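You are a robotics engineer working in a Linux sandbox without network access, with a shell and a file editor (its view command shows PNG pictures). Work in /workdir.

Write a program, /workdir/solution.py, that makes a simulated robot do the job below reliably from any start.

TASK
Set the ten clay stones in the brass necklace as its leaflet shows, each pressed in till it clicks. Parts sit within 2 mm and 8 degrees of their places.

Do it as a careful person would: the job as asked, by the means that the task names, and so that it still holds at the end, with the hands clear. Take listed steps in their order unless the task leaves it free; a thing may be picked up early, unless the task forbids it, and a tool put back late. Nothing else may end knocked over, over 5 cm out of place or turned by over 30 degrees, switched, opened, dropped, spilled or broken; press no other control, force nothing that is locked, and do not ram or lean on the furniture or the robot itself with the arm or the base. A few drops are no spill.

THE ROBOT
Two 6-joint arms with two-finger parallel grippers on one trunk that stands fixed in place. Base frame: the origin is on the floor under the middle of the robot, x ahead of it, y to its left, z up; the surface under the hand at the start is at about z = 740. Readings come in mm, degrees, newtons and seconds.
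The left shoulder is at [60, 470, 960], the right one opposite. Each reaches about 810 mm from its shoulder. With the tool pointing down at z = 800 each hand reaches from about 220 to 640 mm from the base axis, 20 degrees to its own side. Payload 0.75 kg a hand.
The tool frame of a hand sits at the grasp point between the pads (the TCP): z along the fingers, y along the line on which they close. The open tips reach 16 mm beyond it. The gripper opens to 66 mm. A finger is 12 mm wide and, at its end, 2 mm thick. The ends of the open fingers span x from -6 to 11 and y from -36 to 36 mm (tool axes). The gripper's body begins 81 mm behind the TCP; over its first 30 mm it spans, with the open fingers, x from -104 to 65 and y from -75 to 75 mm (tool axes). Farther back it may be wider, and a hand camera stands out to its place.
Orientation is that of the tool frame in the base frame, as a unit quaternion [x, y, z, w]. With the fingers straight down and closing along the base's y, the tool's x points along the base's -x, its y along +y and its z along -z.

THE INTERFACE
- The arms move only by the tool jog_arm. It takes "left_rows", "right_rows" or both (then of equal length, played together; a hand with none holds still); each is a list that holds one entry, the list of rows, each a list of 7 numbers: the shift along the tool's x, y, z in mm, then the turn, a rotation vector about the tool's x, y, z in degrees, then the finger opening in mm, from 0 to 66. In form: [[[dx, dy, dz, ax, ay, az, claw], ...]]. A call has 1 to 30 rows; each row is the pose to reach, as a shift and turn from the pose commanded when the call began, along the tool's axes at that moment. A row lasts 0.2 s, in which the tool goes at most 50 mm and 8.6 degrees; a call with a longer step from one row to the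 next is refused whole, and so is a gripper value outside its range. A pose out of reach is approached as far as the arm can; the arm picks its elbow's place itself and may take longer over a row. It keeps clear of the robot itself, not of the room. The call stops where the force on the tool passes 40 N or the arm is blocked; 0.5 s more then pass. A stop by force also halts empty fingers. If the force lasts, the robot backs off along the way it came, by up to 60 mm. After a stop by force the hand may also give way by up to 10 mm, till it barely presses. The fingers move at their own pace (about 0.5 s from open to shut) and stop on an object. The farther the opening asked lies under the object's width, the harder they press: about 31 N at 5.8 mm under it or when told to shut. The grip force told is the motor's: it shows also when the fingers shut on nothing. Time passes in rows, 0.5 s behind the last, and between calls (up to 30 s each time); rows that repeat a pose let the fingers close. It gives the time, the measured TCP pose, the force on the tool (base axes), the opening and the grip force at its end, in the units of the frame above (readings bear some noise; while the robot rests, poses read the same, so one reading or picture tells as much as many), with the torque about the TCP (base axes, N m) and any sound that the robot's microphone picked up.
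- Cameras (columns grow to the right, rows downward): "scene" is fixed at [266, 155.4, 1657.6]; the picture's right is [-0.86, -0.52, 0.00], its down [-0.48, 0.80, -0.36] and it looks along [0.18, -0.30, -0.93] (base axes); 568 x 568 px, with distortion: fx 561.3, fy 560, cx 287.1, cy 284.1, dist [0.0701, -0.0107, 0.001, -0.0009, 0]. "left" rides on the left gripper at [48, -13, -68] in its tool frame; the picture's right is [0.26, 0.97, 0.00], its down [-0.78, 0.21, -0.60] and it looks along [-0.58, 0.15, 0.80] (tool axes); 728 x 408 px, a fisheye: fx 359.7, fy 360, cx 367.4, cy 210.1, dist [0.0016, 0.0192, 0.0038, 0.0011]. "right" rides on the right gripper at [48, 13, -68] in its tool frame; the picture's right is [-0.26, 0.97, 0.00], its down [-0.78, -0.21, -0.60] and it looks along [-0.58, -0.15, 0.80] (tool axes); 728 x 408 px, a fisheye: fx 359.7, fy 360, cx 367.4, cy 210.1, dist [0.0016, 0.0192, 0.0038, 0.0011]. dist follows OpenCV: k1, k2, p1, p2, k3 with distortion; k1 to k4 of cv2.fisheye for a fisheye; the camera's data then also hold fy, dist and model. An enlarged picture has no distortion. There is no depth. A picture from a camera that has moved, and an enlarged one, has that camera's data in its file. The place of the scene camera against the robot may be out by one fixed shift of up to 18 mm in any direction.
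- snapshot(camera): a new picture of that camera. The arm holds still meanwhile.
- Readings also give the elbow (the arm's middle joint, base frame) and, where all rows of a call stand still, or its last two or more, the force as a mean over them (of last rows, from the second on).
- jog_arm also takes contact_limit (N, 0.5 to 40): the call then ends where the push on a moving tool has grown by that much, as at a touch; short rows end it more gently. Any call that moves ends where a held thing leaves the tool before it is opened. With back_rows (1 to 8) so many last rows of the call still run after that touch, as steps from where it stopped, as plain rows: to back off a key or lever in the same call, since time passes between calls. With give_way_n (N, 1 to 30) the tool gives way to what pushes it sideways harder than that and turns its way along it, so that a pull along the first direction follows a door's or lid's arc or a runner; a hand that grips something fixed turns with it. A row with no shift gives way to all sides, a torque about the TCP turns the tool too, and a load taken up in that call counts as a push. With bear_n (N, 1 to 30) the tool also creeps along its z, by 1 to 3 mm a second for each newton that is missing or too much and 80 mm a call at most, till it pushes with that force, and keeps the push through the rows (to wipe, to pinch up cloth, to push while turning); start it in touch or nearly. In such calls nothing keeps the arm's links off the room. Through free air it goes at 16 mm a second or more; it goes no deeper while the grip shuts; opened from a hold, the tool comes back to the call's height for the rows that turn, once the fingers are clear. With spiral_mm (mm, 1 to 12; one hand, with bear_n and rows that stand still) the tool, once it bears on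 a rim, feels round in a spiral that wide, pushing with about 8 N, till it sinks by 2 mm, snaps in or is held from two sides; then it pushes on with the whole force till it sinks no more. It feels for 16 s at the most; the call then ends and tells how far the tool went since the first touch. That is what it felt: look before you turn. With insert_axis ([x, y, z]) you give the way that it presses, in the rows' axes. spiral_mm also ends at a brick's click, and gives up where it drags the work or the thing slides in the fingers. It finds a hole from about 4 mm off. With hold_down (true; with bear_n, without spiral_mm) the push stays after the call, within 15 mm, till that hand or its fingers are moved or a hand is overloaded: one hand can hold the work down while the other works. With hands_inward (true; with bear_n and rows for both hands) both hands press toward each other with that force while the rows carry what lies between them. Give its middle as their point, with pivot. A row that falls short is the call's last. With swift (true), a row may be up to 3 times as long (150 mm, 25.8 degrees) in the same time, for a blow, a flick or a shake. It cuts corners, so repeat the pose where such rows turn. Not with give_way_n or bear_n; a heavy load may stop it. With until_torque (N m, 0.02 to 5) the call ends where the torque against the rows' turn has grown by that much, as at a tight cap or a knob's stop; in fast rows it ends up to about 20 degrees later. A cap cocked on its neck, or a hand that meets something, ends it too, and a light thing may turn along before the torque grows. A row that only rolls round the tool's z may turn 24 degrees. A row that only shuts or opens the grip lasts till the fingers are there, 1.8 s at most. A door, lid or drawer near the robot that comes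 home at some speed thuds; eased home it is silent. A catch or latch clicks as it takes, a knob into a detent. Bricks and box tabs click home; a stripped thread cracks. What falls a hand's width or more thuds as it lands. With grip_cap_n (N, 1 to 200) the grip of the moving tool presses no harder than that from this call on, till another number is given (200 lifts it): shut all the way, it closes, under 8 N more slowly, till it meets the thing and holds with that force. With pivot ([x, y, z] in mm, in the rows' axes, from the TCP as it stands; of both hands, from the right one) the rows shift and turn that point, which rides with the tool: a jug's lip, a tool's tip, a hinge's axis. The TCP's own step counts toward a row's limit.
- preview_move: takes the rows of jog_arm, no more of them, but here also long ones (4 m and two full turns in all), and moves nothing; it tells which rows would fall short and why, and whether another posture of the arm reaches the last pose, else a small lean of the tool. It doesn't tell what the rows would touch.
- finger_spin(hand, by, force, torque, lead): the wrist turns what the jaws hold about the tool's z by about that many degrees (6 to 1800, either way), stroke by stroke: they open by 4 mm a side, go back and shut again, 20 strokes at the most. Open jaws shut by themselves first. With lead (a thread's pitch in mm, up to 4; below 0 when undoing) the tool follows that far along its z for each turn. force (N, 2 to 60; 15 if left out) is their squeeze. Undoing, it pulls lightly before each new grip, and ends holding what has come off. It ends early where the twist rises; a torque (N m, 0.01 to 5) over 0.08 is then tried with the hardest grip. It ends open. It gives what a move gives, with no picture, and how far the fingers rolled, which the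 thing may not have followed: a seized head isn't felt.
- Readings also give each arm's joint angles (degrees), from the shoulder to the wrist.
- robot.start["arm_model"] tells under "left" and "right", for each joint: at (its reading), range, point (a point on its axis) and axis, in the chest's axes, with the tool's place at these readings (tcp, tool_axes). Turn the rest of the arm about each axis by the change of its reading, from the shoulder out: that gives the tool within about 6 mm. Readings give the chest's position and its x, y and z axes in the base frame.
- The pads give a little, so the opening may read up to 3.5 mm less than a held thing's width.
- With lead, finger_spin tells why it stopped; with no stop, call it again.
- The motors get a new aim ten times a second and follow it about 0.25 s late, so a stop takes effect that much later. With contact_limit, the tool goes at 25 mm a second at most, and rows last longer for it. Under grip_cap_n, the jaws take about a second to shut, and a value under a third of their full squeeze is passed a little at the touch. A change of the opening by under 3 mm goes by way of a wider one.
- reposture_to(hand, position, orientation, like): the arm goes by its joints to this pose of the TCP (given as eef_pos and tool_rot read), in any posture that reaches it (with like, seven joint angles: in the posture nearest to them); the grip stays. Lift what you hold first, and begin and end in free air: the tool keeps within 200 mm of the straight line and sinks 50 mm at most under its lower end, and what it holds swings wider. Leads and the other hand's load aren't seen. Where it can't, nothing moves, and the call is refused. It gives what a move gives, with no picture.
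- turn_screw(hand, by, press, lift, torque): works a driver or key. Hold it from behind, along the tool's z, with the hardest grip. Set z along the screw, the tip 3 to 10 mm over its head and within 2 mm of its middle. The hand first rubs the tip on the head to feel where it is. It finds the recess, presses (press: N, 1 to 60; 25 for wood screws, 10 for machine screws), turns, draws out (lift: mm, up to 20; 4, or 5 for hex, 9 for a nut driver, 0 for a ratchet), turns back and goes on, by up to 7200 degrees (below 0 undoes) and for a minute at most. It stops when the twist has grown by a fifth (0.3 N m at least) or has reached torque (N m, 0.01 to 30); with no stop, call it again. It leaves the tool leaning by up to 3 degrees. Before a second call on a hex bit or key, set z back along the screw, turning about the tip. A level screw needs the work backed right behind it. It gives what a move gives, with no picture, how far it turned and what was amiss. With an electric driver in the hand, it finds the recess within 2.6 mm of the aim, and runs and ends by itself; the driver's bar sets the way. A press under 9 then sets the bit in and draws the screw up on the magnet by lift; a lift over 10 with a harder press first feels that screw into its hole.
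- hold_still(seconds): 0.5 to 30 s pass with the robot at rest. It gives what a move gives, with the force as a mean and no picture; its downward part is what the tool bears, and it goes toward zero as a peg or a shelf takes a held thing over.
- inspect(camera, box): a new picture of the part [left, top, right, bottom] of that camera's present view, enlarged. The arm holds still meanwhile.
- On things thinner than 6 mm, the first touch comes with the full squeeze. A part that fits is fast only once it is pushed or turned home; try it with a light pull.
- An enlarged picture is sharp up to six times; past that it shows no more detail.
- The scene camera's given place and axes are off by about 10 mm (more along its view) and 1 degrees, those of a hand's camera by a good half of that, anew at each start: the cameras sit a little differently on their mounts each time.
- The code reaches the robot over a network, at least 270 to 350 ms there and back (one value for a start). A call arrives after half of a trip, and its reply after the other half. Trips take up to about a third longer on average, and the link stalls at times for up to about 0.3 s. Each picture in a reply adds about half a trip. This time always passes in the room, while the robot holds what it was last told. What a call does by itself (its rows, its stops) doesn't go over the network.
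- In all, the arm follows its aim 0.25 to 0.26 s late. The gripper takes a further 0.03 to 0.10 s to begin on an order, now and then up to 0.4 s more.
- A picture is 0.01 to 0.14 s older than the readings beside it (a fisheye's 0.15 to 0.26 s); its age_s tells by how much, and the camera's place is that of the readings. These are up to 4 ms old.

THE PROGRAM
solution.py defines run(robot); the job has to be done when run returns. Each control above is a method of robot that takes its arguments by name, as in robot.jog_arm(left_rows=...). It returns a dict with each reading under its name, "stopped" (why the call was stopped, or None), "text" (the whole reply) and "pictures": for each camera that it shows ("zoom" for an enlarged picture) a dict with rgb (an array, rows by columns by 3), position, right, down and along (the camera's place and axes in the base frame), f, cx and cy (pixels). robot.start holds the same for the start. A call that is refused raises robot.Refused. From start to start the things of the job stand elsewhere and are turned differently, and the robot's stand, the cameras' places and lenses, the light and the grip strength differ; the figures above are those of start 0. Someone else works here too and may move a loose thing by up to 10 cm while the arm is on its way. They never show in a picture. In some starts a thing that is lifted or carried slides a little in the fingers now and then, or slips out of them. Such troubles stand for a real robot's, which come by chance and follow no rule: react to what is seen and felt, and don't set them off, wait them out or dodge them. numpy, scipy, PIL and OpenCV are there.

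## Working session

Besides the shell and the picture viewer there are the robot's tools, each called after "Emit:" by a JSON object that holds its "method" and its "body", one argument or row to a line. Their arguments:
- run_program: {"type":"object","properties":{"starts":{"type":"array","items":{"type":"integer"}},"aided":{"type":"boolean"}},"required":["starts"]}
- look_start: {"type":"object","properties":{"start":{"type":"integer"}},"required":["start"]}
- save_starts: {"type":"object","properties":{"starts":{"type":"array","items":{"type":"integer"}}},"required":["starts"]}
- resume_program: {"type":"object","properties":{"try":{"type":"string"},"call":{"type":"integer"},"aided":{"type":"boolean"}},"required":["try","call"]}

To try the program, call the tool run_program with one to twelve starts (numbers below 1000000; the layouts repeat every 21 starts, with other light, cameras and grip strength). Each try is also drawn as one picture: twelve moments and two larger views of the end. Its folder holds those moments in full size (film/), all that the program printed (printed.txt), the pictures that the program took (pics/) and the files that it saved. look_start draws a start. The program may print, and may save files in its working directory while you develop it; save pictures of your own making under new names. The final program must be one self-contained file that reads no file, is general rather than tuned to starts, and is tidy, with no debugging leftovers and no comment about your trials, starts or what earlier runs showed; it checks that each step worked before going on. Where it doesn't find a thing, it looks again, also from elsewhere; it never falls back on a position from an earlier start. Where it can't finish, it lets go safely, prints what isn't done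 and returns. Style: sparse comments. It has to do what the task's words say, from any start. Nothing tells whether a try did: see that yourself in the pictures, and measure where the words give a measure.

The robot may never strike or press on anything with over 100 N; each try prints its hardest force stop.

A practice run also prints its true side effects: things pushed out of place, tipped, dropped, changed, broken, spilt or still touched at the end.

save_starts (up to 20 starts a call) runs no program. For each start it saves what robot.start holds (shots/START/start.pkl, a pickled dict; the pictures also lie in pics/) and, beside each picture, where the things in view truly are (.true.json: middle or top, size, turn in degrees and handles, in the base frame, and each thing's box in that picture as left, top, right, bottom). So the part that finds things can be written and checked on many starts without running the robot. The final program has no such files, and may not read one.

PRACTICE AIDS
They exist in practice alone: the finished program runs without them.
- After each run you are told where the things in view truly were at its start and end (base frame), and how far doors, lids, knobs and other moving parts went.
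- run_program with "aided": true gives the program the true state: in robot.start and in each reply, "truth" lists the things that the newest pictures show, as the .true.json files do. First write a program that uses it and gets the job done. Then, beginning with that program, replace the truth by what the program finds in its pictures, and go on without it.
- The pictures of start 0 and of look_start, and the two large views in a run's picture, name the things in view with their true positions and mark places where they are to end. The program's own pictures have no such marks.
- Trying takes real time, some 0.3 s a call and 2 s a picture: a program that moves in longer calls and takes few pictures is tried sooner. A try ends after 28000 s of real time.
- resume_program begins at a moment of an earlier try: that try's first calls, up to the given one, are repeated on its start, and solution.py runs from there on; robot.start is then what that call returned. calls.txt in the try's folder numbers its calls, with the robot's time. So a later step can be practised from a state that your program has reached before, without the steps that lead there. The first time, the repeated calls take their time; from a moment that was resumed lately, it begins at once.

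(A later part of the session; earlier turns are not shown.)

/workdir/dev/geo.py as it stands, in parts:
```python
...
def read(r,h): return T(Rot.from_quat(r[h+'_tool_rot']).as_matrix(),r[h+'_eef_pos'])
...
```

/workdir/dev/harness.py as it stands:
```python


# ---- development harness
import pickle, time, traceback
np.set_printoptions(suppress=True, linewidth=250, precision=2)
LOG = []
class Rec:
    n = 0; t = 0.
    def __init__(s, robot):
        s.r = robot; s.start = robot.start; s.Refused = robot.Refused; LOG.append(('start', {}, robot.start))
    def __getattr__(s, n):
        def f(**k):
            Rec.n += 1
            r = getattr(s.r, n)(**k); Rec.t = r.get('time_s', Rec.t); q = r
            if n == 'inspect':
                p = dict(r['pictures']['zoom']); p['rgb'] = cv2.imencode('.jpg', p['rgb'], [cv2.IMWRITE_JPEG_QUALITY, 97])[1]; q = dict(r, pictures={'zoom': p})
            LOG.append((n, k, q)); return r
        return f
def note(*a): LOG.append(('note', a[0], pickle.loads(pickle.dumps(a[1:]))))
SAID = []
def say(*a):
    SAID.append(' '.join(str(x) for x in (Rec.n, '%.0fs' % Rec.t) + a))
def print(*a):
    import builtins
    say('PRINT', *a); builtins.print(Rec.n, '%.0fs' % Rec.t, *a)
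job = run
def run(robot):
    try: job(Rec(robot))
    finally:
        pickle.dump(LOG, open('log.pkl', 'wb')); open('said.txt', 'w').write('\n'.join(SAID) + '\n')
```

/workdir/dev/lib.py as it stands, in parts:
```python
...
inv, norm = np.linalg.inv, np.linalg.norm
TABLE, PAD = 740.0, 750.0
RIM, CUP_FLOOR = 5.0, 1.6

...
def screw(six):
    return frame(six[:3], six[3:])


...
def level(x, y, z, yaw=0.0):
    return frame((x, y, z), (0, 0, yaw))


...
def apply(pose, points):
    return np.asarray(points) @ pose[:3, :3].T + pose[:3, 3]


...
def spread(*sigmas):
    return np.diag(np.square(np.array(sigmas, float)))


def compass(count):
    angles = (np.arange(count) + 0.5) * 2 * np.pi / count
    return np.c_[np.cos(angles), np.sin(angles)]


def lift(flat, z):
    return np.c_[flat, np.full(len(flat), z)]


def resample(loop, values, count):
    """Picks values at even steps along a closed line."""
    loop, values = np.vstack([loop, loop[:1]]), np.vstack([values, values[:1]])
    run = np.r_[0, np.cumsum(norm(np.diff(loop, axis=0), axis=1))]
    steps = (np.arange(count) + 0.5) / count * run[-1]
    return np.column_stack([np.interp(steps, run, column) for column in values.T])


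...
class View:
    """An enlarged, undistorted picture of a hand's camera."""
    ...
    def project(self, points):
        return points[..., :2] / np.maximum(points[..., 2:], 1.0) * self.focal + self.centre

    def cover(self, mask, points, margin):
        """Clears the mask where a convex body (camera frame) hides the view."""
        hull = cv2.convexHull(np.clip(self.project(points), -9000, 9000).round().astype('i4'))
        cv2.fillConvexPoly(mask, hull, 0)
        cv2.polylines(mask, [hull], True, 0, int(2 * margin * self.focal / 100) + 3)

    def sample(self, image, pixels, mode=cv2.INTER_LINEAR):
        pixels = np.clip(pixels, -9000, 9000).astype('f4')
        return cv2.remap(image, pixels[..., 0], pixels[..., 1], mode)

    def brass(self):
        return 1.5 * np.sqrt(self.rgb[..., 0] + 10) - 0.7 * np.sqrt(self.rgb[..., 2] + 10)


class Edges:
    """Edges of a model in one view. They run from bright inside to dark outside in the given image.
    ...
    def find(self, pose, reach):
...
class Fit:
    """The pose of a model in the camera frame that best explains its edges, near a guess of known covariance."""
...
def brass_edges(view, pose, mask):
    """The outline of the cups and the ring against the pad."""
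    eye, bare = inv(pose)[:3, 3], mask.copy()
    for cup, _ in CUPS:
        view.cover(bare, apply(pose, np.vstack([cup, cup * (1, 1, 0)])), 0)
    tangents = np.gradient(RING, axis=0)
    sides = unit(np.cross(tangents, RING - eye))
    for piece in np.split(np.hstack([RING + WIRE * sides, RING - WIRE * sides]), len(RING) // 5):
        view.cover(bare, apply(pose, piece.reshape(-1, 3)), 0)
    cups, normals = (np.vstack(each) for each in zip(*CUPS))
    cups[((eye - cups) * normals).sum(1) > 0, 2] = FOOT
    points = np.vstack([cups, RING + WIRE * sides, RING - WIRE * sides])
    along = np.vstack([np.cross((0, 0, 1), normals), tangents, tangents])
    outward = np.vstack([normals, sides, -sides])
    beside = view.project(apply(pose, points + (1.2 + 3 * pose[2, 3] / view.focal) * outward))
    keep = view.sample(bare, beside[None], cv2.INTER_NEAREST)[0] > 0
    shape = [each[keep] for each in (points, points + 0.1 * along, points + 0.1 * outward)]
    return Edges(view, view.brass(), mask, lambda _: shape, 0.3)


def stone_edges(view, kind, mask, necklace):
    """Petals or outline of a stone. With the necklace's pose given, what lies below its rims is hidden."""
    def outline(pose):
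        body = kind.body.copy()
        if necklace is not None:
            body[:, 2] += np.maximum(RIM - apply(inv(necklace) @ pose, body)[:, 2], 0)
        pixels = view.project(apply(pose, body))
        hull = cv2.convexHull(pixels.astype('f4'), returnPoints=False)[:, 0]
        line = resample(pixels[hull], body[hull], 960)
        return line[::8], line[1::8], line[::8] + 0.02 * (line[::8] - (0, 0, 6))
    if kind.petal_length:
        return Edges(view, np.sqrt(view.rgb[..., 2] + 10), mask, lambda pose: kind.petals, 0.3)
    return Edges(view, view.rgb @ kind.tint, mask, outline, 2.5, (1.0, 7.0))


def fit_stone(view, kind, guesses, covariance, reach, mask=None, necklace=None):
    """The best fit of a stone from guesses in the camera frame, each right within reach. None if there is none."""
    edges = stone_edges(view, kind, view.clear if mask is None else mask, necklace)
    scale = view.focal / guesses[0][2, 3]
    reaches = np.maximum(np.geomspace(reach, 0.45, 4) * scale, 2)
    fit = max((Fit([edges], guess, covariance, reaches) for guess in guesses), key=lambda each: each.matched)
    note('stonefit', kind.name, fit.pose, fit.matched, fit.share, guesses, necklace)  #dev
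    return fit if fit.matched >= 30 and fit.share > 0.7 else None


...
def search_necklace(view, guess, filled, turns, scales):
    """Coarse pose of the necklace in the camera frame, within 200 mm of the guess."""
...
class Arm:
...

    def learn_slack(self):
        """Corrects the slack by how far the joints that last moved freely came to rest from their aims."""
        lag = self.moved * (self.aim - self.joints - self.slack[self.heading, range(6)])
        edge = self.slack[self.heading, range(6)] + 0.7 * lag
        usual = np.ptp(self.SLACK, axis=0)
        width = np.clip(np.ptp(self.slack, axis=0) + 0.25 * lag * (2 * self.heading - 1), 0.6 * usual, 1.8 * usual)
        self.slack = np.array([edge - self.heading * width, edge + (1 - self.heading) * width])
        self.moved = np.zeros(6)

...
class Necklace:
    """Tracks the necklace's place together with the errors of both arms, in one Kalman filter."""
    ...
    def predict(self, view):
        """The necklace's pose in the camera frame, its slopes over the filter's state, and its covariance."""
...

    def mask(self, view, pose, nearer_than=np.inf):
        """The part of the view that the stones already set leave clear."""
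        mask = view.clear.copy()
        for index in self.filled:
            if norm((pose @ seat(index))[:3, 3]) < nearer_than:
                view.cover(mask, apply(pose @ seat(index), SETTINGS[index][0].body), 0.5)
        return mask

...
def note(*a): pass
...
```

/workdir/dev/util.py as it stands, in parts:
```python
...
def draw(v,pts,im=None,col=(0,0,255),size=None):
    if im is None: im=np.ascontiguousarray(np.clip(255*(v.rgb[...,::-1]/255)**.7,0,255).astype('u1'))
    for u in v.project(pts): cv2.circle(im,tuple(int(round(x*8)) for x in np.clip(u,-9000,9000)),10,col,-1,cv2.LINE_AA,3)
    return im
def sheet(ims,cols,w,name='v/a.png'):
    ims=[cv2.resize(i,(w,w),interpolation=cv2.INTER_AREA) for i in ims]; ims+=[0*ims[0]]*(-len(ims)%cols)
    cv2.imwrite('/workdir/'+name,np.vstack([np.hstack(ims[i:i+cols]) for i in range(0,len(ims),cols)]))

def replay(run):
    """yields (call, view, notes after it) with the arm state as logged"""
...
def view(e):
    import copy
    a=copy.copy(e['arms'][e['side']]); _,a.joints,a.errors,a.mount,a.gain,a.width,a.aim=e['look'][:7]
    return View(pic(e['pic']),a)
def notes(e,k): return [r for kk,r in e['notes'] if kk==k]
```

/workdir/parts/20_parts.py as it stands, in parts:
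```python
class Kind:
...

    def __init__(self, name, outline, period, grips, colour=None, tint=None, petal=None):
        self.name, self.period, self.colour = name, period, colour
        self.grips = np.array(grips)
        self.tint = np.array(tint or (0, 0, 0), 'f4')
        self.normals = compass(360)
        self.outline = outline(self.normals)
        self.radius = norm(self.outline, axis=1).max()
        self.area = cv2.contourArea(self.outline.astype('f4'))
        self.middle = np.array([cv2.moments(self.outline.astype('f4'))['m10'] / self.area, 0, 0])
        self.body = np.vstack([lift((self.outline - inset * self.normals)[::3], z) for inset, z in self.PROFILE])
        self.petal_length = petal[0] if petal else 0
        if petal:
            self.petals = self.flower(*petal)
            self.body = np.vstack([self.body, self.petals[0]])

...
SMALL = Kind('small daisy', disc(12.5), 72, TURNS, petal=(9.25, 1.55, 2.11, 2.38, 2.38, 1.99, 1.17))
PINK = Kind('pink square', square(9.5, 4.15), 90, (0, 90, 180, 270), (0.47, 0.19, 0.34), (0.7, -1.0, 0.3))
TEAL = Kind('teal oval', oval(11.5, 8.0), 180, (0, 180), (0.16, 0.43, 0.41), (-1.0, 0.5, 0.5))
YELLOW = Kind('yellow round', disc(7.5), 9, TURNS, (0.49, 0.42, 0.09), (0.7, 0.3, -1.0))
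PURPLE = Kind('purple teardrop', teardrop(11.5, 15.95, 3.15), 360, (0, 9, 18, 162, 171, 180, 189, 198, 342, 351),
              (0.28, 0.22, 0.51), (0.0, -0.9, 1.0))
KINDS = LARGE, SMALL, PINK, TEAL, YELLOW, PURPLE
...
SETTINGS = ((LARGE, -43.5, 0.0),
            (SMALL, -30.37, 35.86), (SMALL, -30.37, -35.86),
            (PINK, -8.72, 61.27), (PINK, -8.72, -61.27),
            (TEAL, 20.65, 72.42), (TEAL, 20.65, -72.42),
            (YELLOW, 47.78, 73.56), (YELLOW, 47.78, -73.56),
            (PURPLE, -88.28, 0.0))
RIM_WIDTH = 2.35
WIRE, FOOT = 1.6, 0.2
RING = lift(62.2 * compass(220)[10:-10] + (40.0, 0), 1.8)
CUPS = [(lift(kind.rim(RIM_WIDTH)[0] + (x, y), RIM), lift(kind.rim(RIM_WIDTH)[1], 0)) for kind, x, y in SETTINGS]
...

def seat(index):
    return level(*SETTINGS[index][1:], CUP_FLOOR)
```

```bash
cd /workdir && python3 - <<'E'
def sub(f,a,b):
    s=open(f).read(); assert a in s,(f,a); open(f,'w').write(s.replace(a,b))
f='parts/20_parts.py'
sub(f,'RIM_WIDTH = 2.35\nWIRE, FOOT = 1.6, 0.2\nRING = lift(62.2 * compass(220)[10:-10] + (40.0, 0), 1.8)','RIM_WIDTH, FOOT, WIRE = 2.42, 0.4, 1.55\nRING = lift(62.35 * compass(160)[5:-5] + (40.0, 0), 1.7)')
sub(f,'''def seat(index):
    return level(*SETTINGS[index][1:], CUP_FLOOR)''','''def seat(index, turn=0.0):
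    return level(*SETTINGS[index][1:], CUP_FLOOR, turn)''')
sub(f,"colour=None, tint=None, petal=None):","colour=None, tints=(), petal=None):")
sub(f,"        self.tint = np.array(tint or (0, 0, 0), 'f4')\n","        self.tints = np.array(tints, 'f4')\n")
sub(f,"(0.7, -1.0, 0.3))","[(0.7, -1.0, 0.3)])")
sub(f,"(-1.0, 0.5, 0.5))","[(-1.0, 0.5, 0.5)])")
sub(f,"(0.7, 0.3, -1.0))","[(0.7, 0.3, -1.0), (-1.6, 2.3, -0.9)])")
sub(f,"(0.0, -0.9, 1.0))","[(0.0, -0.9, 1.0)])")
sub('parts/10_geometry.py','RIM, CUP_FLOOR = 5.0, 1.6','RIM, LIP, CUP_FLOOR = 5.0, 3.7, 1.6')
f='parts/30_vision.py'
sub(f,"- 0.7 * np.sqrt(self.rgb[..., 2] + 10)","- 1.2 * np.sqrt(self.rgb[..., 2] + 10)")
s=open(f).read()
a=s.index('def stone_edges'); b=s.index('def fit_stone')
s=s[:a]+'''def above_lip(kind, pose):
    """The part of a stone's body that stands out of a cup, for its pose against the necklace."""
    body = kind.body.copy()
    body[:, 2] += np.maximum(LIP - apply(pose, body)[:, 2], 0)
    return body


def stone_edges(view, kind, mask, necklace=None):
    """Petals or outline of a stone. With the necklace's pose given, the stone is seen against its brass."""
    def outline(pose):
        body = kind.body if necklace is None else above_lip(kind, inv(necklace) @ pose)
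        pixels = view.project(apply(pose, body))
        hull = cv2.convexHull(pixels.astype('f4'), returnPoints=False)[:, 0]
        line = resample(pixels[hull], body[hull], 960)
        return line[::8], line[1::8], line[::8] + 0.02 * (line[::8] - (0, 0, 6))
    if kind.petal_length:
        return Edges(view, np.sqrt(view.rgb[..., 2] + 10), mask, lambda pose: kind.petals, 0.3)
    return Edges(view, view.rgb @ kind.tints[0 if necklace is None else -1], mask, outline, 2.5, (1.0, 7.0))


def landmark_edges(view, kind, mask, necklace, place):
    """The edges of a stone that is set at a place of the necklace, as part of the necklace."""
    edges = stone_edges(view, kind, mask, necklace)
    shape = [apply(place, each)[::2] for each in edges.shape(necklace @ place)]
    return Edges(view, edges.image, mask, lambda _: shape, edges.faintest)


'''+s[b:]
open(f,'w').write(s)
f='parts/50_necklace.py'
s=open(f).read()
a=s.index('    def mask'); b=s.index('    def learn')
s=s[:a]+'''    def edges(self, view, pose, mask):
        """The edges of the stones already set, nearest first, and of the brass that they leave in view."""
        edges = []
        for index in sorted(self.filled, key=lambda each: norm((pose @ seat(each))[:3, 3])):
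            kind, place = SETTINGS[index][0], self.filled[index]
            edges.append(landmark_edges(view, kind, mask.copy(), pose, place))
            view.cover(mask, apply(pose @ place, above_lip(kind, place)), 0.4)
        return edges + [brass_edges(view, pose, mask)]

    def measure(self, view, hidden=None, search=False):
        """Fits the necklace in the view, but for what a body at the hidden points covers. None where it doesn't fit."""
        pose, _, covariance = self.predict(view)
        covariance = covariance + spread(1.5, 1.5, 0.3, 0.1, 0.1, 0.7)
        passes = [(14, 9, 5, 3, 3)]
        if search:
            pose = search_necklace(view, pose, self.filled, range(-40, 41, 4), (0.88, 0.94, 1.0, 1.06, 1.12))
            covariance = covariance + spread(3, 3, 3, 0.1, 0.1, 3)
            passes = [(20, 14, 9, 5), (8, 5, 3, 2.5)]
        mask = view.clear.copy()
        if hidden is not None:
            view.cover(mask, hidden, 0.6)
        for reaches in passes:
            fit = Fit(self.edges(view, pose, mask.copy()), pose, covariance, reaches)
            pose = fit.pose
        note('neckfit', fit.pose, fit.matched, fit.share, fit.change, dict(self.filled), hidden)  #dev
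        return fit if fit.matched > 30 and fit.share > 0.55 else None

'''+s[b:]
open(f,'w').write(s)
E
./build.sh dev/harness.py; cd dev; cat > t24.py <<'E'
from util import *
import lib,time
L,V=replay('011'); ims=[]; out=[]
nk=Necklace([])
for c,e in V.items():
    N=notes(e,'neckfit')
    if not N or c>420: continue
    v=view(e); r=N[0]; pose=r[0]@inv(screw(r[3])); hidden=None
    nk.filled={i:seat(i,t) for i,t in r[4].items()}
    for s in notes(e,'stonefit'):
        k=[k for k in KINDS if k.name==s[0]][0]; hidden=apply(s[1],k.body)
        if s[5] is not None: nk.filled.pop(min(nk.filled,key=lambda i:norm((pose@seat(i)-s[1])[:3,3])))
    if c in(267,290): i=7 if c==267 else 8; nk.filled.pop(i); hidden=apply(pose@seat(i),above_lip(YELLOW,seat(i))+(0,0,1))
    if hidden is None and e['box'][0]==200: hidden=last
    last=hidden
    nk.predict=lambda v:(pose,None,spread(.5,.5,.4,.1,.1,.2))
    t=time.time(); lib.note=lambda *a:out.append(a); f=nk.measure(v,hidden); o=out[-1]
    print(c,len(nk.filled),'old',r[1],round(r[2],2),r[3],'new',o[2],round(o[3],2),o[4],'%.2f'%(time.time()-t))
    if c in map(int,sys.argv[1:]):
        im=draw(v,np.zeros((0,3))); m=v.clear.copy(); hidden is None or v.cover(m,hidden,.6)
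        for ed in nk.edges(v,o[1],m):
            P=apply(o[1],ed.shape(0)[0]); vis=v.sample(ed.mask,v.project(P)[None],cv2.INTER_NEAREST)[0]>0; draw(v,P[vis],im)
            for u in ed.find(o[1],3)[1]: cv2.circle(im,tuple(int(round(x*8)) for x in u),10,(0,255,0),-1,cv2.LINE_AA,3)
        ims.append(im)
sheet(ims,3,640)
E
python3 t24.py 251 267 290 325 353 417 | cut -c1-150 | awk 'NR%3==0 || $1>240'
```

```text
12 0 old 480 0.92 [-1.04  0.05  0.   -0.01  0.   -0.01] new 489 0.89 [-1.01  0.1   0.28 -0.05  0.07  0.01] 0.01
28 0 old 623 0.97 [-1.42  1.07  0.26 -0.02 -0.04 -0.  ] new 601 0.89 [-1.41  1.21  0.68 -0.22  0.14  0.03] 0.01
49 0 old 197 0.89 [-0.08 -0.03  0.2  -0.05 -0.06 -0.03] new 190 0.87 [-0.07 -0.05  0.26 -0.06 -0.06 -0.03] 0.01
55 0 old 179 0.81 [-0.15  0.13  0.38 -0.02 -0.05 -0.01] new 184 0.9 [-0.09  0.16  0.34  0.04 -0.07 -0.  ] 0.01
65 0 old 253 0.95 [ 0.03 -0.13  0.28 -0.    0.05  0.05] new 241 0.89 [ 0.12 -0.17  0.4   0.05  0.01  0.02] 0.01
78 1 old 116 0.93 [-0.03  0.01  0.25 -0.07 -0.02 -0.06] new 131 0.89 [-0.02  0.06  0.22 -0.11  0.    0.03] 0.01
84 1 old 103 0.87 [ 0.09 -0.33  0.1  -0.05 -0.01 -0.06] new 116 0.88 [ 0.05 -0.29  0.15 -0.1   0.04  0.  ] 0.01
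94 1 old 198 0.92 [-0.12 -0.37  0.02 -0.06  0.03 -0.03] new 251 0.81 [-0.05 -0.36  0.09 -0.11 -0.01 -0.04] 0.01
110 2 old 121 0.88 [-0.25  0.02  0.55 -0.01  0.03 -0.04] new 141 0.91 [-0.16 -0.16  0.28 -0.1  -0.04 -0.07] 0.02
116 2 old 144 0.84 [-0.01  0.04  0.2   0.02 -0.01  0.  ] new 158 0.91 [ 0.12 -0.09 -0.05 -0.11 -0.03 -0.01] 0.02
126 2 old 174 0.91 [ 0.08  0.16 -0.04  0.08  0.08  0.  ] new 295 0.92 [ 0.17  0.04 -0.16 -0.06  0.08 -0.01] 0.02
138 3 old 88 0.79 [-0.03 -0.2   0.25 -0.01 -0.04 -0.11] new 153 0.76 [-0.04 -0.15  0.24 -0.    0.06 -0.11] 0.02
148 3 old 188 0.88 [-0.21  0.26  0.22 -0.06  0.05  0.03] new 288 0.84 [-0.2   0.33  0.31 -0.02  0.08  0.04] 0.02
165 4 old 101 0.98 [-0.02  0.21 -0.01 -0.05 -0.01 -0.08] new 78 0.82 [ 0.15  0.34 -0.15  0.   -0.02 -0.08] 0.02
171 4 old 88 0.97 [ 0.28  0.08 -0.23 -0.04 -0.04 -0.04] new 67 0.82 [ 0.34  0.13 -0.15 -0.01  0.01 -0.  ] 0.02
179 4 old 156 0.93 [-0.96 -0.22  0.09 -0.06 -0.02 -0.48] new 174 0.83 [-0.84 -0.12 -0.04 -0.12 -0.05 -0.51] 0.02
193 5 old 76 0.96 [-0.31 -0.01 -0.31  0.01  0.03 -0.04] new 83 0.68 [-0.28  0.08 -0.12  0.    0.16 -0.15] 0.02
199 5 old 67 0.88 [ 0.27  0.09 -0.13 -0.01  0.04 -0.03] new 86 0.72 [ 0.49  0.08  0.29 -0.02  0.12 -0.18] 0.02
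219 6 old 66 0.92 [-0.33 -1.04 -0.26 -0.01  0.    0.06] new 103 0.82 [-0.41 -1.03 -0.1  -0.02 -0.02 -0.01] 0.03
225 6 old 62 0.98 [-0.04 -0.1   0.01  0.01 -0.01  0.04] new 77 0.75 [-0.06 -0.13  0.26  0.02 -0.03  0.07] 0.03
235 6 old 69 0.99 [-0.14  0.5  -0.03  0.01 -0.    0.11] new 111 0.91 [ 0.42 -0.02 -0.34 -0.04  0.02  0.45] 0.03
245 7 old 60 0.87 [ 0.22 -0.32 -0.08 -0.01 -0.05  0.17] new 131 0.94 [ 0.03 -0.27  0.34  0.04  0.01  0.21] 0.03
247 7 old 51 0.77 [-0.1  -0.09  0.02  0.02 -0.06 -0.01] new 106 0.79 [-0.51  0.07  0.26  0.12 -0.01 -0.16] 0.03
249 7 old 49 0.67 [-0.09 -0.21  0.09  0.04 -0.07 -0.02] new 107 0.76 [-0.53 -0.04  0.35  0.16  0.01 -0.2 ] 0.03
251 7 old 54 0.73 [-0.07  0.06 -0.1   0.07 -0.08 -0.23] new 106 0.73 [-0.2   0.12  0.21  0.1   0.04 -0.22] 0.03
253 7 old 45 0.71 [-0.14 -0.14  0.05  0.02 -0.08  0.21] new 111 0.7 [ 0.1  -0.17  0.3   0.04  0.1   0.51] 0.03
255 7 old 46 0.74 [-0.05 -0.27 -0.15  0.01 -0.07  0.2 ] new 114 0.77 [-0.3  -0.19  0.38 -0.01  0.12  0.22] 0.03
257 7 old 50 0.79 [ 0.04 -0.11  0.16  0.03 -0.08  0.19] new 110 0.74 [-0.06 -0.07  0.57  0.03  0.09  0.28] 0.03
259 7 old 49 0.77 [ 0.03 -0.16  0.07  0.03 -0.08  0.16] new 109 0.73 [ 0.38 -0.23  0.13  0.06  0.09  0.48] 0.03
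261 7 old 47 0.81 [-0.22 -0.09  0.02  0.02 -0.06  0.13] new 115 0.8 [-0.41 -0.02  0.44  0.01  0.1   0.14] 0.03
263 7 old 37 0.73 [-0.03 -0.38  0.07  0.01 -0.01  0.  ] new 112 0.76 [-0.06 -0.36  0.45  0.02  0.09  0.14] 0.03
267 7 old 6 0.15 [-1.48 -1.58 -0.03 -0.01  0.    0.39] new 125 0.85 [-0.9  -1.85  0.36  0.09  0.03 -0.34] 0.03
278 8 old 68 0.97 [-0.51 -0.89 -0.03 -0.02 -0.02 -0.61] new 143 0.85 [-0.61 -0.93  0.03 -0.14 -0.06 -0.54] 0.03
280 8 old 71 0.88 [-0.48 -0.01  0.   -0.06 -0.03  0.13] new 142 0.86 [-0.4   0.03  0.01 -0.15 -0.05  0.06] 0.03
282 8 old 75 0.94 [-0.09 -0.28  0.22 -0.06 -0.02  0.09] new 150 0.88 [ 0.02 -0.23  0.22 -0.18  0.   -0.  ] 0.03
284 8 old 77 0.96 [ 0.13 -0.17 -0.06 -0.04 -0.02  0.04] new 140 0.83 [ 0.23 -0.11 -0.01 -0.15  0.   -0.06] 0.03
286 8 old 66 0.77 [ 0.46  0.26  0.05 -0.03 -0.05  0.58] new 142 0.84 [ 0.54  0.32  0.04 -0.16 -0.    0.51] 0.03
290 8 old 21 0.37 [-0.94  0.31 -0.15  0.01  0.    0.32] new 125 0.82 [ 0.53  0.38  0.13 -0.05 -0.04  0.4 ] 0.03
321 9 old 62 1.0 [ 0.61 -0.02  0.25 -0.02 -0.02  0.58] new 101 0.89 [ 0.53 -0.07  0.33 -0.12  0.01  0.56] 0.04
323 9 old 40 1.0 [ 0.2  -0.08 -0.08 -0.02  0.    0.02] new 107 0.88 [-0.1   0.    0.3   0.   -0.07  0.08] 0.03
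325 9 old 13 0.41 [-0.    0.1   0.08 -0.    0.01 -0.03] new 99 0.86 [-0.28  0.27  0.47  0.03 -0.14  0.07] 0.03
327 9 old 176 0.76 [-1.98  0.48 -0.86 -0.05  0.12 -1.14] new 647 0.91 [-1.79  0.33 -0.48 -0.07  0.   -1.08] 0.04
329 9 old 58 0.98 [-0.6   0.31  0.25  0.   -0.03 -0.07] new 120 0.59 [-0.78  0.29  0.45 -0.17 -0.01 -0.06] 0.03
331 9 old 16 0.64 [ 0.25  0.26  0.17 -0.01  0.02 -0.08] new 97 0.86 [-0.62  0.58  0.22  0.02 -0.1   0.02] 0.03
333 9 old 108 0.55 [-1.24 -2.43 -0.07 -0.01 -0.   -1.46] new 649 0.89 [-1.1  -0.59 -0.63 -0.   -0.01  0.08] 0.04
335 9 old 77 0.79 [-1.17 -0.58  0.51 -0.    0.   -0.19] new 456 0.77 [-0.32 -0.48 -0.97  0.06  0.02  0.11] 0.04
337 9 old 96 0.63 [-0.92 -0.35 -1.58 -0.07  0.01  0.44] new 579 0.9 [-0.82 -0.66 -0.73 -0.09  0.09  0.13] 0.04
339 9 old 82 0.39 [ 0.37  2.93 -1.61 -0.09  0.1   1.91] new 559 0.82 [ 0.39  0.17 -0.49  0.03 -0.08  0.07] 0.04
342 9 old 155 0.86 [-1.87 -1.7  -0.94  0.02 -0.08  0.01] new 644 0.88 [-1.74 -1.67 -0.75 -0.09 -0.02  0.01] 0.04
345 9 old 55 0.98 [ 0.33  0.64  0.   -0.   -0.02 -0.  ] new 124 0.63 [ 0.24  0.67  0.21 -0.14 -0.06  0.04] 0.03
347 9 old 15 0.56 [ 0.97  0.17  0.07 -0.    0.01 -0.05] new 104 0.92 [-0.13  0.54  0.38  0.03 -0.11  0.04] 0.03
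349 9 old 107 0.59 [-0.8  -2.27  0.11 -0.01  0.03 -1.42] new 598 0.88 [-0.62 -0.45 -0.4  -0.05  0.02  0.14] 0.04
351 9 old 74 0.97 [-0.76 -0.04  0.71 -0.    0.    0.09] new 397 0.68 [ 0.14 -0.4  -0.89  0.07  0.02  0.1 ] 0.04
353 9 old 150 0.85 [-2.05 -0.97 -1.17 -0.04  0.02  0.02] new 589 0.86 [-1.97 -0.82 -0.29 -0.11  0.03  0.02] 0.04
355 9 old 44 1.0 [-0.77  0.84 -0.09 -0.01 -0.01 -0.24] new 120 0.7 [-0.97  1.31  0.23 -0.01 -0.06  0.08] 0.04
357 9 old 38 1.0 [-0.31  0.31  0.18 -0.01  0.02 -0.1 ] new 110 0.88 [-0.59  0.61  0.59  0.01 -0.1   0.09] 0.03
359 9 old 21 0.57 [ 0.88  0.04  0.05 -0.01  0.   -0.01] new 109 0.89 [-0.58  0.33  0.6   0.01 -0.07  0.1 ] 0.03
361 9 old 107 0.54 [-1.28 -2.35 -0.1  -0.02  0.02 -1.35] new 607 0.89 [-1.18 -0.57 -0.32 -0.09  0.01  0.07] 0.04
363 9 old 81 0.79 [-1.28 -0.56  1.04 -0.    0.01 -0.16] new 440 0.72 [-0.49 -0.51 -0.38  0.07  0.03  0.06] 0.04
365 9 old 96 0.72 [-0.89 -0.86 -0.98 -0.05 -0.01  0.01] new 570 0.87 [-0.83 -0.72 -0.42 -0.06  0.08  0.06] 0.04
367 9 old 93 0.85 [-0.08 -0.52  0.01 -0.    0.01 -0.1 ] new 531 0.8 [ 0.28 -0.26 -0.39  0.02 -0.06  0.11] 0.04
370 9 old 149 0.89 [-1.59 -1.77 -0.28  0.03 -0.1  -0.03] new 662 0.89 [-1.41 -1.79 -0.24 -0.04 -0.06  0.01] 0.04
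373 9 old 55 1.0 [-0.01  0.39  0.32 -0.01 -0.01  0.11] new 122 0.61 [-0.16  0.34  0.59 -0.13 -0.06  0.09] 0.03
375 9 old 8 0.5 [ 1.05  0.    0.13 -0.    0.01 -0.  ] new 98 0.88 [-0.07  0.42  0.26  0.02 -0.07  0.01] 0.03
377 9 old 186 0.77 [-2.07  0.52 -0.54 -0.03  0.11 -0.78] new 654 0.9 [-1.84  0.37 -0.22 -0.02 -0.03 -0.74] 0.04
379 9 old 59 1.0 [-0.71  0.38  0.11  0.01 -0.03 -0.01] new 127 0.62 [-0.84  0.36  0.34 -0.16 -0.05 -0.  ] 0.04
381 9 old 17 0.49 [-0.01  0.14  0.1   0.    0.01 -0.04] new 105 0.85 [-0.33  0.27  0.53  0.02 -0.13  0.02] 0.03
415 9 old 37 1.0 [-0.43 -1.38 -0.1  -0.01 -0.    0.39] new 111 0.87 [-0.03 -0.88 -0.43 -0.02 -0.    0.71] 0.03
417 9 old 15 0.71 [ 0.59 -0.46 -0.05  0.   -0.01  0.14] new 113 0.89 [-0.15  0.27 -0.2  -0.02 -0.01  0.59] 0.03
419 9 old 95 0.49 [-1.19  1.95  2.46  0.03  0.05  2.42] new 679 0.9 [-0.65  0.51 -0.62  0.03  0.06  0.6 ] 0.04
```

View /workdir/v/a.png

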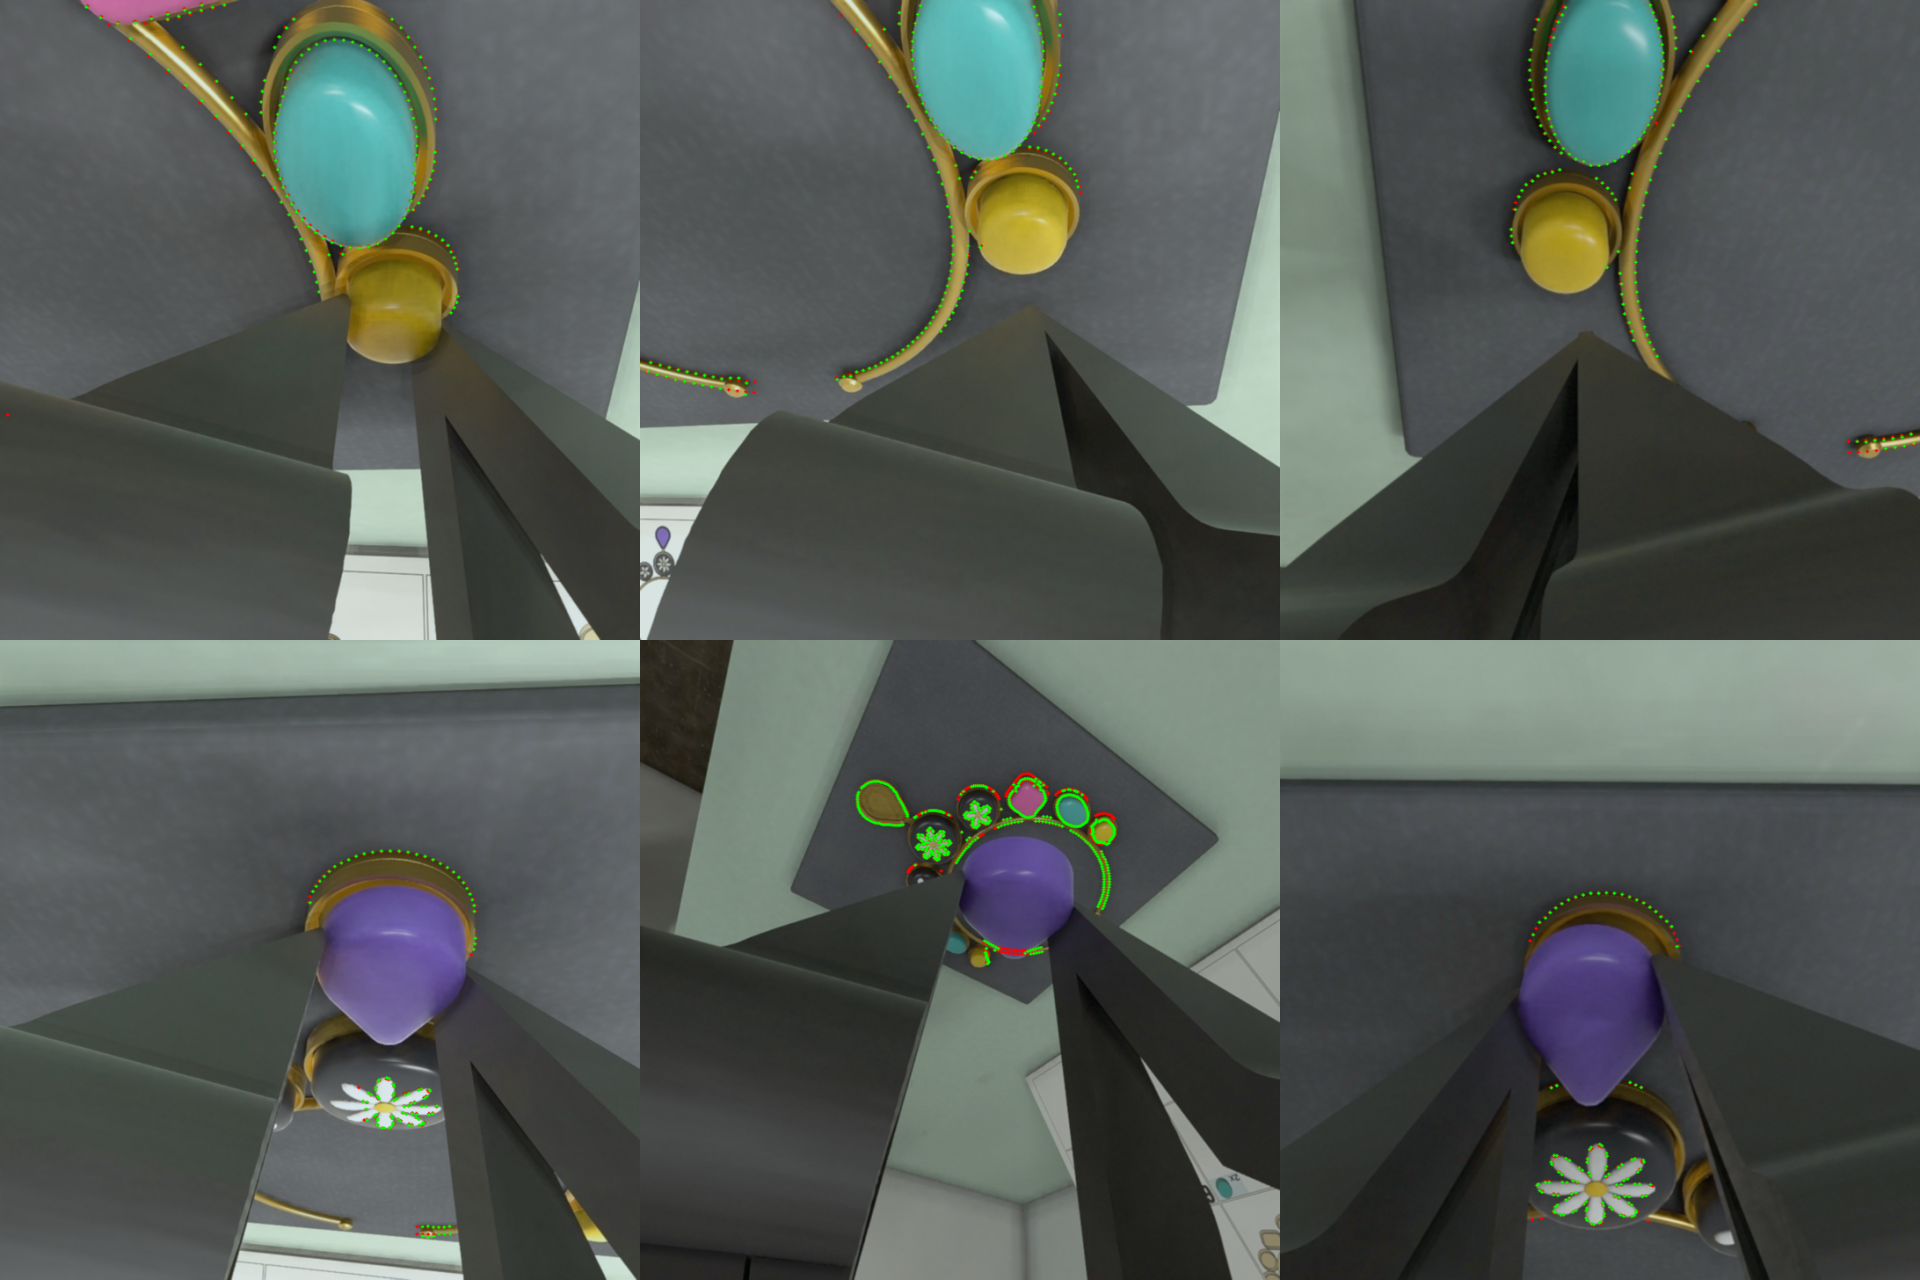

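```bash
cd /workdir && sed -i 's/compass(160)\[5:-5\]/compass(160)[7:-7]/' parts/20_parts.py && sed -i 's/np.split(np.hstack/np.array_split(np.hstack/' parts/30_vision.py && ./build.sh dev/harness.py; cd dev; cat > t25.py <<'E'
from util import *
import lib,time
L,V=replay('011'); out=[]; R={}; rng=np.random.default_rng(0)
nk=Necklace([]); lib.note=lambda *a:out.append(a)
for c,e in V.items():
    N=notes(e,'neckfit')
    if not N or c>420: continue
    v=view(e); r=N[0]; pose=r[0]@inv(screw(r[3])); hidden=None
    nk.filled={i:seat(i,t) for i,t in r[4].items()}
    for s in notes(e,'stonefit'):
        k=[k for k in KINDS if k.name==s[0]][0]; hidden=apply(s[1],k.body)
        if s[5] is not None: nk.filled.pop(min(nk.filled,key=lambda i:norm((pose@seat(i)-s[1])[:3,3])))
    if c in(267,290): i=7 if c==267 else 8; nk.filled.pop(i); hidden=apply(pose@seat(i),above_lip(YELLOW,seat(i))+(0,0,1))
    if hidden is None and e['box'][0]==200: hidden=last
    last=hidden
    if e['box'][0]!=200: continue
    nk.predict=lambda v:(pose,None,spread(.5,.5,.4,.1,.1,.2)); nk.measure(v,hidden); true=out[-1][1]
    for d in (1.5,2.5,3.5,5,8,15,30):
        a=rng.uniform(0,6.28); pose=true@level(d*np.cos(a),d*np.sin(a),0,rng.normal()*.5); nk.measure(v,hidden); o=out[-1]
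        ctr=inv(true)@np.array([0,0,100,1.]); R.setdefault(d,[]).append((norm((o[1]@ctr-true@ctr)[:3]),o[3],o[2],c))
for d,x in R.items():
    x=np.array(x); ok=x[:,0]<.7; print(d,'ok',ok.mean().round(2),'good share',np.sort(x[ok,1])[:4],'bad share',np.sort(x[~ok,1])[-5:],x[~ok][np.argsort(x[~ok,1])[-3:]].round(1).tolist())
E
python3 t25.py
```

```text
1.5 ok 0.92 good share [0.43 0.6  0.61 0.62] bad share [0.5  0.54 0.6  0.66 0.83] [[0.9, 0.6, 114.0, 373.0], [1.0, 0.7, 111.0, 355.0], [1.8, 0.8, 104.0, 415.0]]
2.5 ok 0.64 good share [0.26 0.5  0.61 0.7 ] bad share [0.61 0.63 0.67 0.78 0.84] [[0.8, 0.7, 92.0, 110.0], [2.5, 0.8, 92.0, 323.0], [1.9, 0.8, 105.0, 415.0]]
3.5 ok 0.41 good share [0.56 0.57 0.61 0.67] bad share [0.62 0.77 0.8  0.8  0.84] [[0.8, 0.8, 101.0, 417.0], [1.6, 0.8, 94.0, 381.0], [1.9, 0.8, 73.0, 167.0]]
5 ok 0.07 good share [0.43 0.61 0.8  0.84] bad share [0.47 0.48 0.48 0.54 0.58] [[1.1, 0.5, 42.0, 223.0], [0.9, 0.5, 45.0, 221.0], [5.1, 0.6, 84.0, 112.0]]
8 ok 0.0 good share [] bad share [0.3  0.34 0.35 0.39 0.4 ] [[6.1, 0.3, 47.0, 116.0], [5.8, 0.4, 111.0, 45.0], [5.5, 0.4, 59.0, 114.0]]
15 ok 0.0 good share [] bad share [0.13 0.14 0.15 0.17 0.24] [[14.6, 0.2, 15.0, 417.0], [15.1, 0.2, 14.0, 347.0], [13.1, 0.2, 19.0, 325.0]]
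30 ok 0.0 good share [] bad share [0.12 0.13 0.13 0.14 0.15] [[29.0, 0.1, 24.0, 47.0], [31.3, 0.1, 21.0, 61.0], [30.6, 0.2, 30.0, 53.0]]
```

```bash
cd /workdir/dev; python3 - <<'E'
s=open('t25.py').read()
s=s.replace("L,V=replay","""mode=sys.argv[1]
def sq(v,i): return np.sqrt(v.rgb[...,i]+10)
View.brass={'mid':View.brass,'ratio':lambda v:14*(v.rgb[...,0]-v.rgb[...,2])/(v.rgb[...,0]+v.rgb[...,2]+20),
 'tanh':lambda v:5*np.tanh(1.5*(sq(v,0)-sq(v,2))/4)}[mode]
L,V=replay""")
s=s.replace("(1.5,2.5,3.5,5,8,15,30)","(1.5,2.5,3.5,5,8)").replace("    for d in (1.5","    R.setdefault(0,[]).append((0,out[-1][3],out[-1][2],c))\n    for d in (1.5").replace("print(d,'ok'","print(d,np.median(x[:,1]).round(2),'ok'")
open('t25.py','w').write(s)
E
for m in mid ratio tanh; do echo $m; python3 t25.py $m | cut -c1-200; done
```

```text
mid
0 0.85 ok 1.0 good share [0.39 0.6  0.62 0.63] bad share [] []
1.5 0.84 ok 0.92 good share [0.47 0.53 0.61 0.62] bad share [0.54 0.57 0.57 0.67 0.79] [[2.0, 0.6, 58.0, 161.0], [1.0, 0.7, 112.0, 355.0], [1.2, 0.8, 101.0, 415.0]]
2.5 0.78 ok 0.71 good share [0.55 0.59 0.62 0.63] bad share [0.54 0.55 0.55 0.6  0.85] [[0.7, 0.6, 80.0, 261.0], [3.6, 0.6, 64.0, 321.0], [2.0, 0.8, 105.0, 415.0]]
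3.5 0.48 ok 0.36 good share [0.54 0.57 0.57 0.62] bad share [0.55 0.57 0.76 0.82 0.85] [[0.7, 0.8, 78.0, 203.0], [1.6, 0.8, 96.0, 357.0], [2.0, 0.8, 106.0, 415.0]]
5 0.22 ok 0.02 good share [0.84 0.89] bad share [0.53 0.53 0.61 0.61 0.84] [[2.9, 0.6, 73.0, 110.0], [5.2, 0.6, 87.0, 112.0], [1.9, 0.8, 71.0, 167.0]]
8 0.11 ok 0.0 good share [] bad share [0.28 0.35 0.37 0.39 0.6 ] [[5.4, 0.4, 58.0, 114.0], [5.8, 0.4, 111.0, 45.0], [5.2, 0.6, 74.0, 112.0]]
ratio
0 0.84 ok 1.0 good share [0.59 0.6  0.61 0.63] bad share [] []
1.5 0.84 ok 0.92 good share [0.6  0.61 0.61 0.63] bad share [0.46 0.58 0.61 0.63 0.88] [[1.3, 0.6, 101.0, 355.0], [2.1, 0.6, 50.0, 175.0], [2.7, 0.9, 93.0, 375.0]]
2.5 0.74 ok 0.61 good share [0.54 0.55 0.58 0.62] bad share [0.69 0.7  0.81 0.83 0.83] [[2.7, 0.8, 95.0, 381.0], [2.7, 0.8, 90.0, 347.0], [1.6, 0.8, 99.0, 359.0]]
3.5 0.39 ok 0.17 good share [0.49 0.51 0.67 0.81] bad share [0.67 0.71 0.82 0.84 0.85] [[1.9, 0.8, 103.0, 415.0], [2.6, 0.8, 92.0, 325.0], [2.5, 0.9, 100.0, 357.0]]
5 0.25 ok 0.01 good share [0.91] bad share [0.48 0.52 0.53 0.61 0.65] [[3.7, 0.5, 152.0, 45.0], [2.7, 0.6, 50.0, 221.0], [5.4, 0.6, 91.0, 112.0]]
8 0.14 ok 0.0 good share [] bad share [0.27 0.3  0.33 0.37 0.49] [[5.9, 0.3, 97.0, 45.0], [2.6, 0.4, 41.0, 235.0], [6.2, 0.5, 59.0, 112.0]]
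tanh
0 0.79 ok 1.0 good share [0.6  0.6  0.61 0.63] bad share [] []
1.5 0.79 ok 1.0 good share [0.59 0.6  0.6  0.62] bad share [] []
2.5 0.77 ok 0.91 good share [0.56 0.58 0.6  0.62] bad share [0.19 0.23 0.25 0.33 0.46] [[2.8, 0.2, 41.0, 286.0], [3.5, 0.3, 54.0, 284.0], [1.1, 0.5, 61.0, 263.0]]
3.5 0.73 ok 0.64 good share [0.48 0.62 0.62 0.63] bad share [0.45 0.48 0.48 0.5  0.74] [[2.3, 0.5, 41.0, 165.0], [1.7, 0.5, 36.0, 175.0], [2.9, 0.7, 81.0, 325.0]]
5 0.19 ok 0.18 good share [0.6  0.69 0.72 0.72] bad share [0.41 0.42 0.43 0.61 0.61] [[2.3, 0.4, 34.0, 169.0], [1.0, 0.6, 86.0, 108.0], [1.2, 0.6, 73.0, 110.0]]
8 0.08 ok 0.02 good share [0.61 0.66] bad share [0.22 0.23 0.24 0.41 0.42] [[7.4, 0.2, 27.0, 381.0], [4.2, 0.4, 48.0, 112.0], [2.2, 0.4, 71.0, 53.0]]
```

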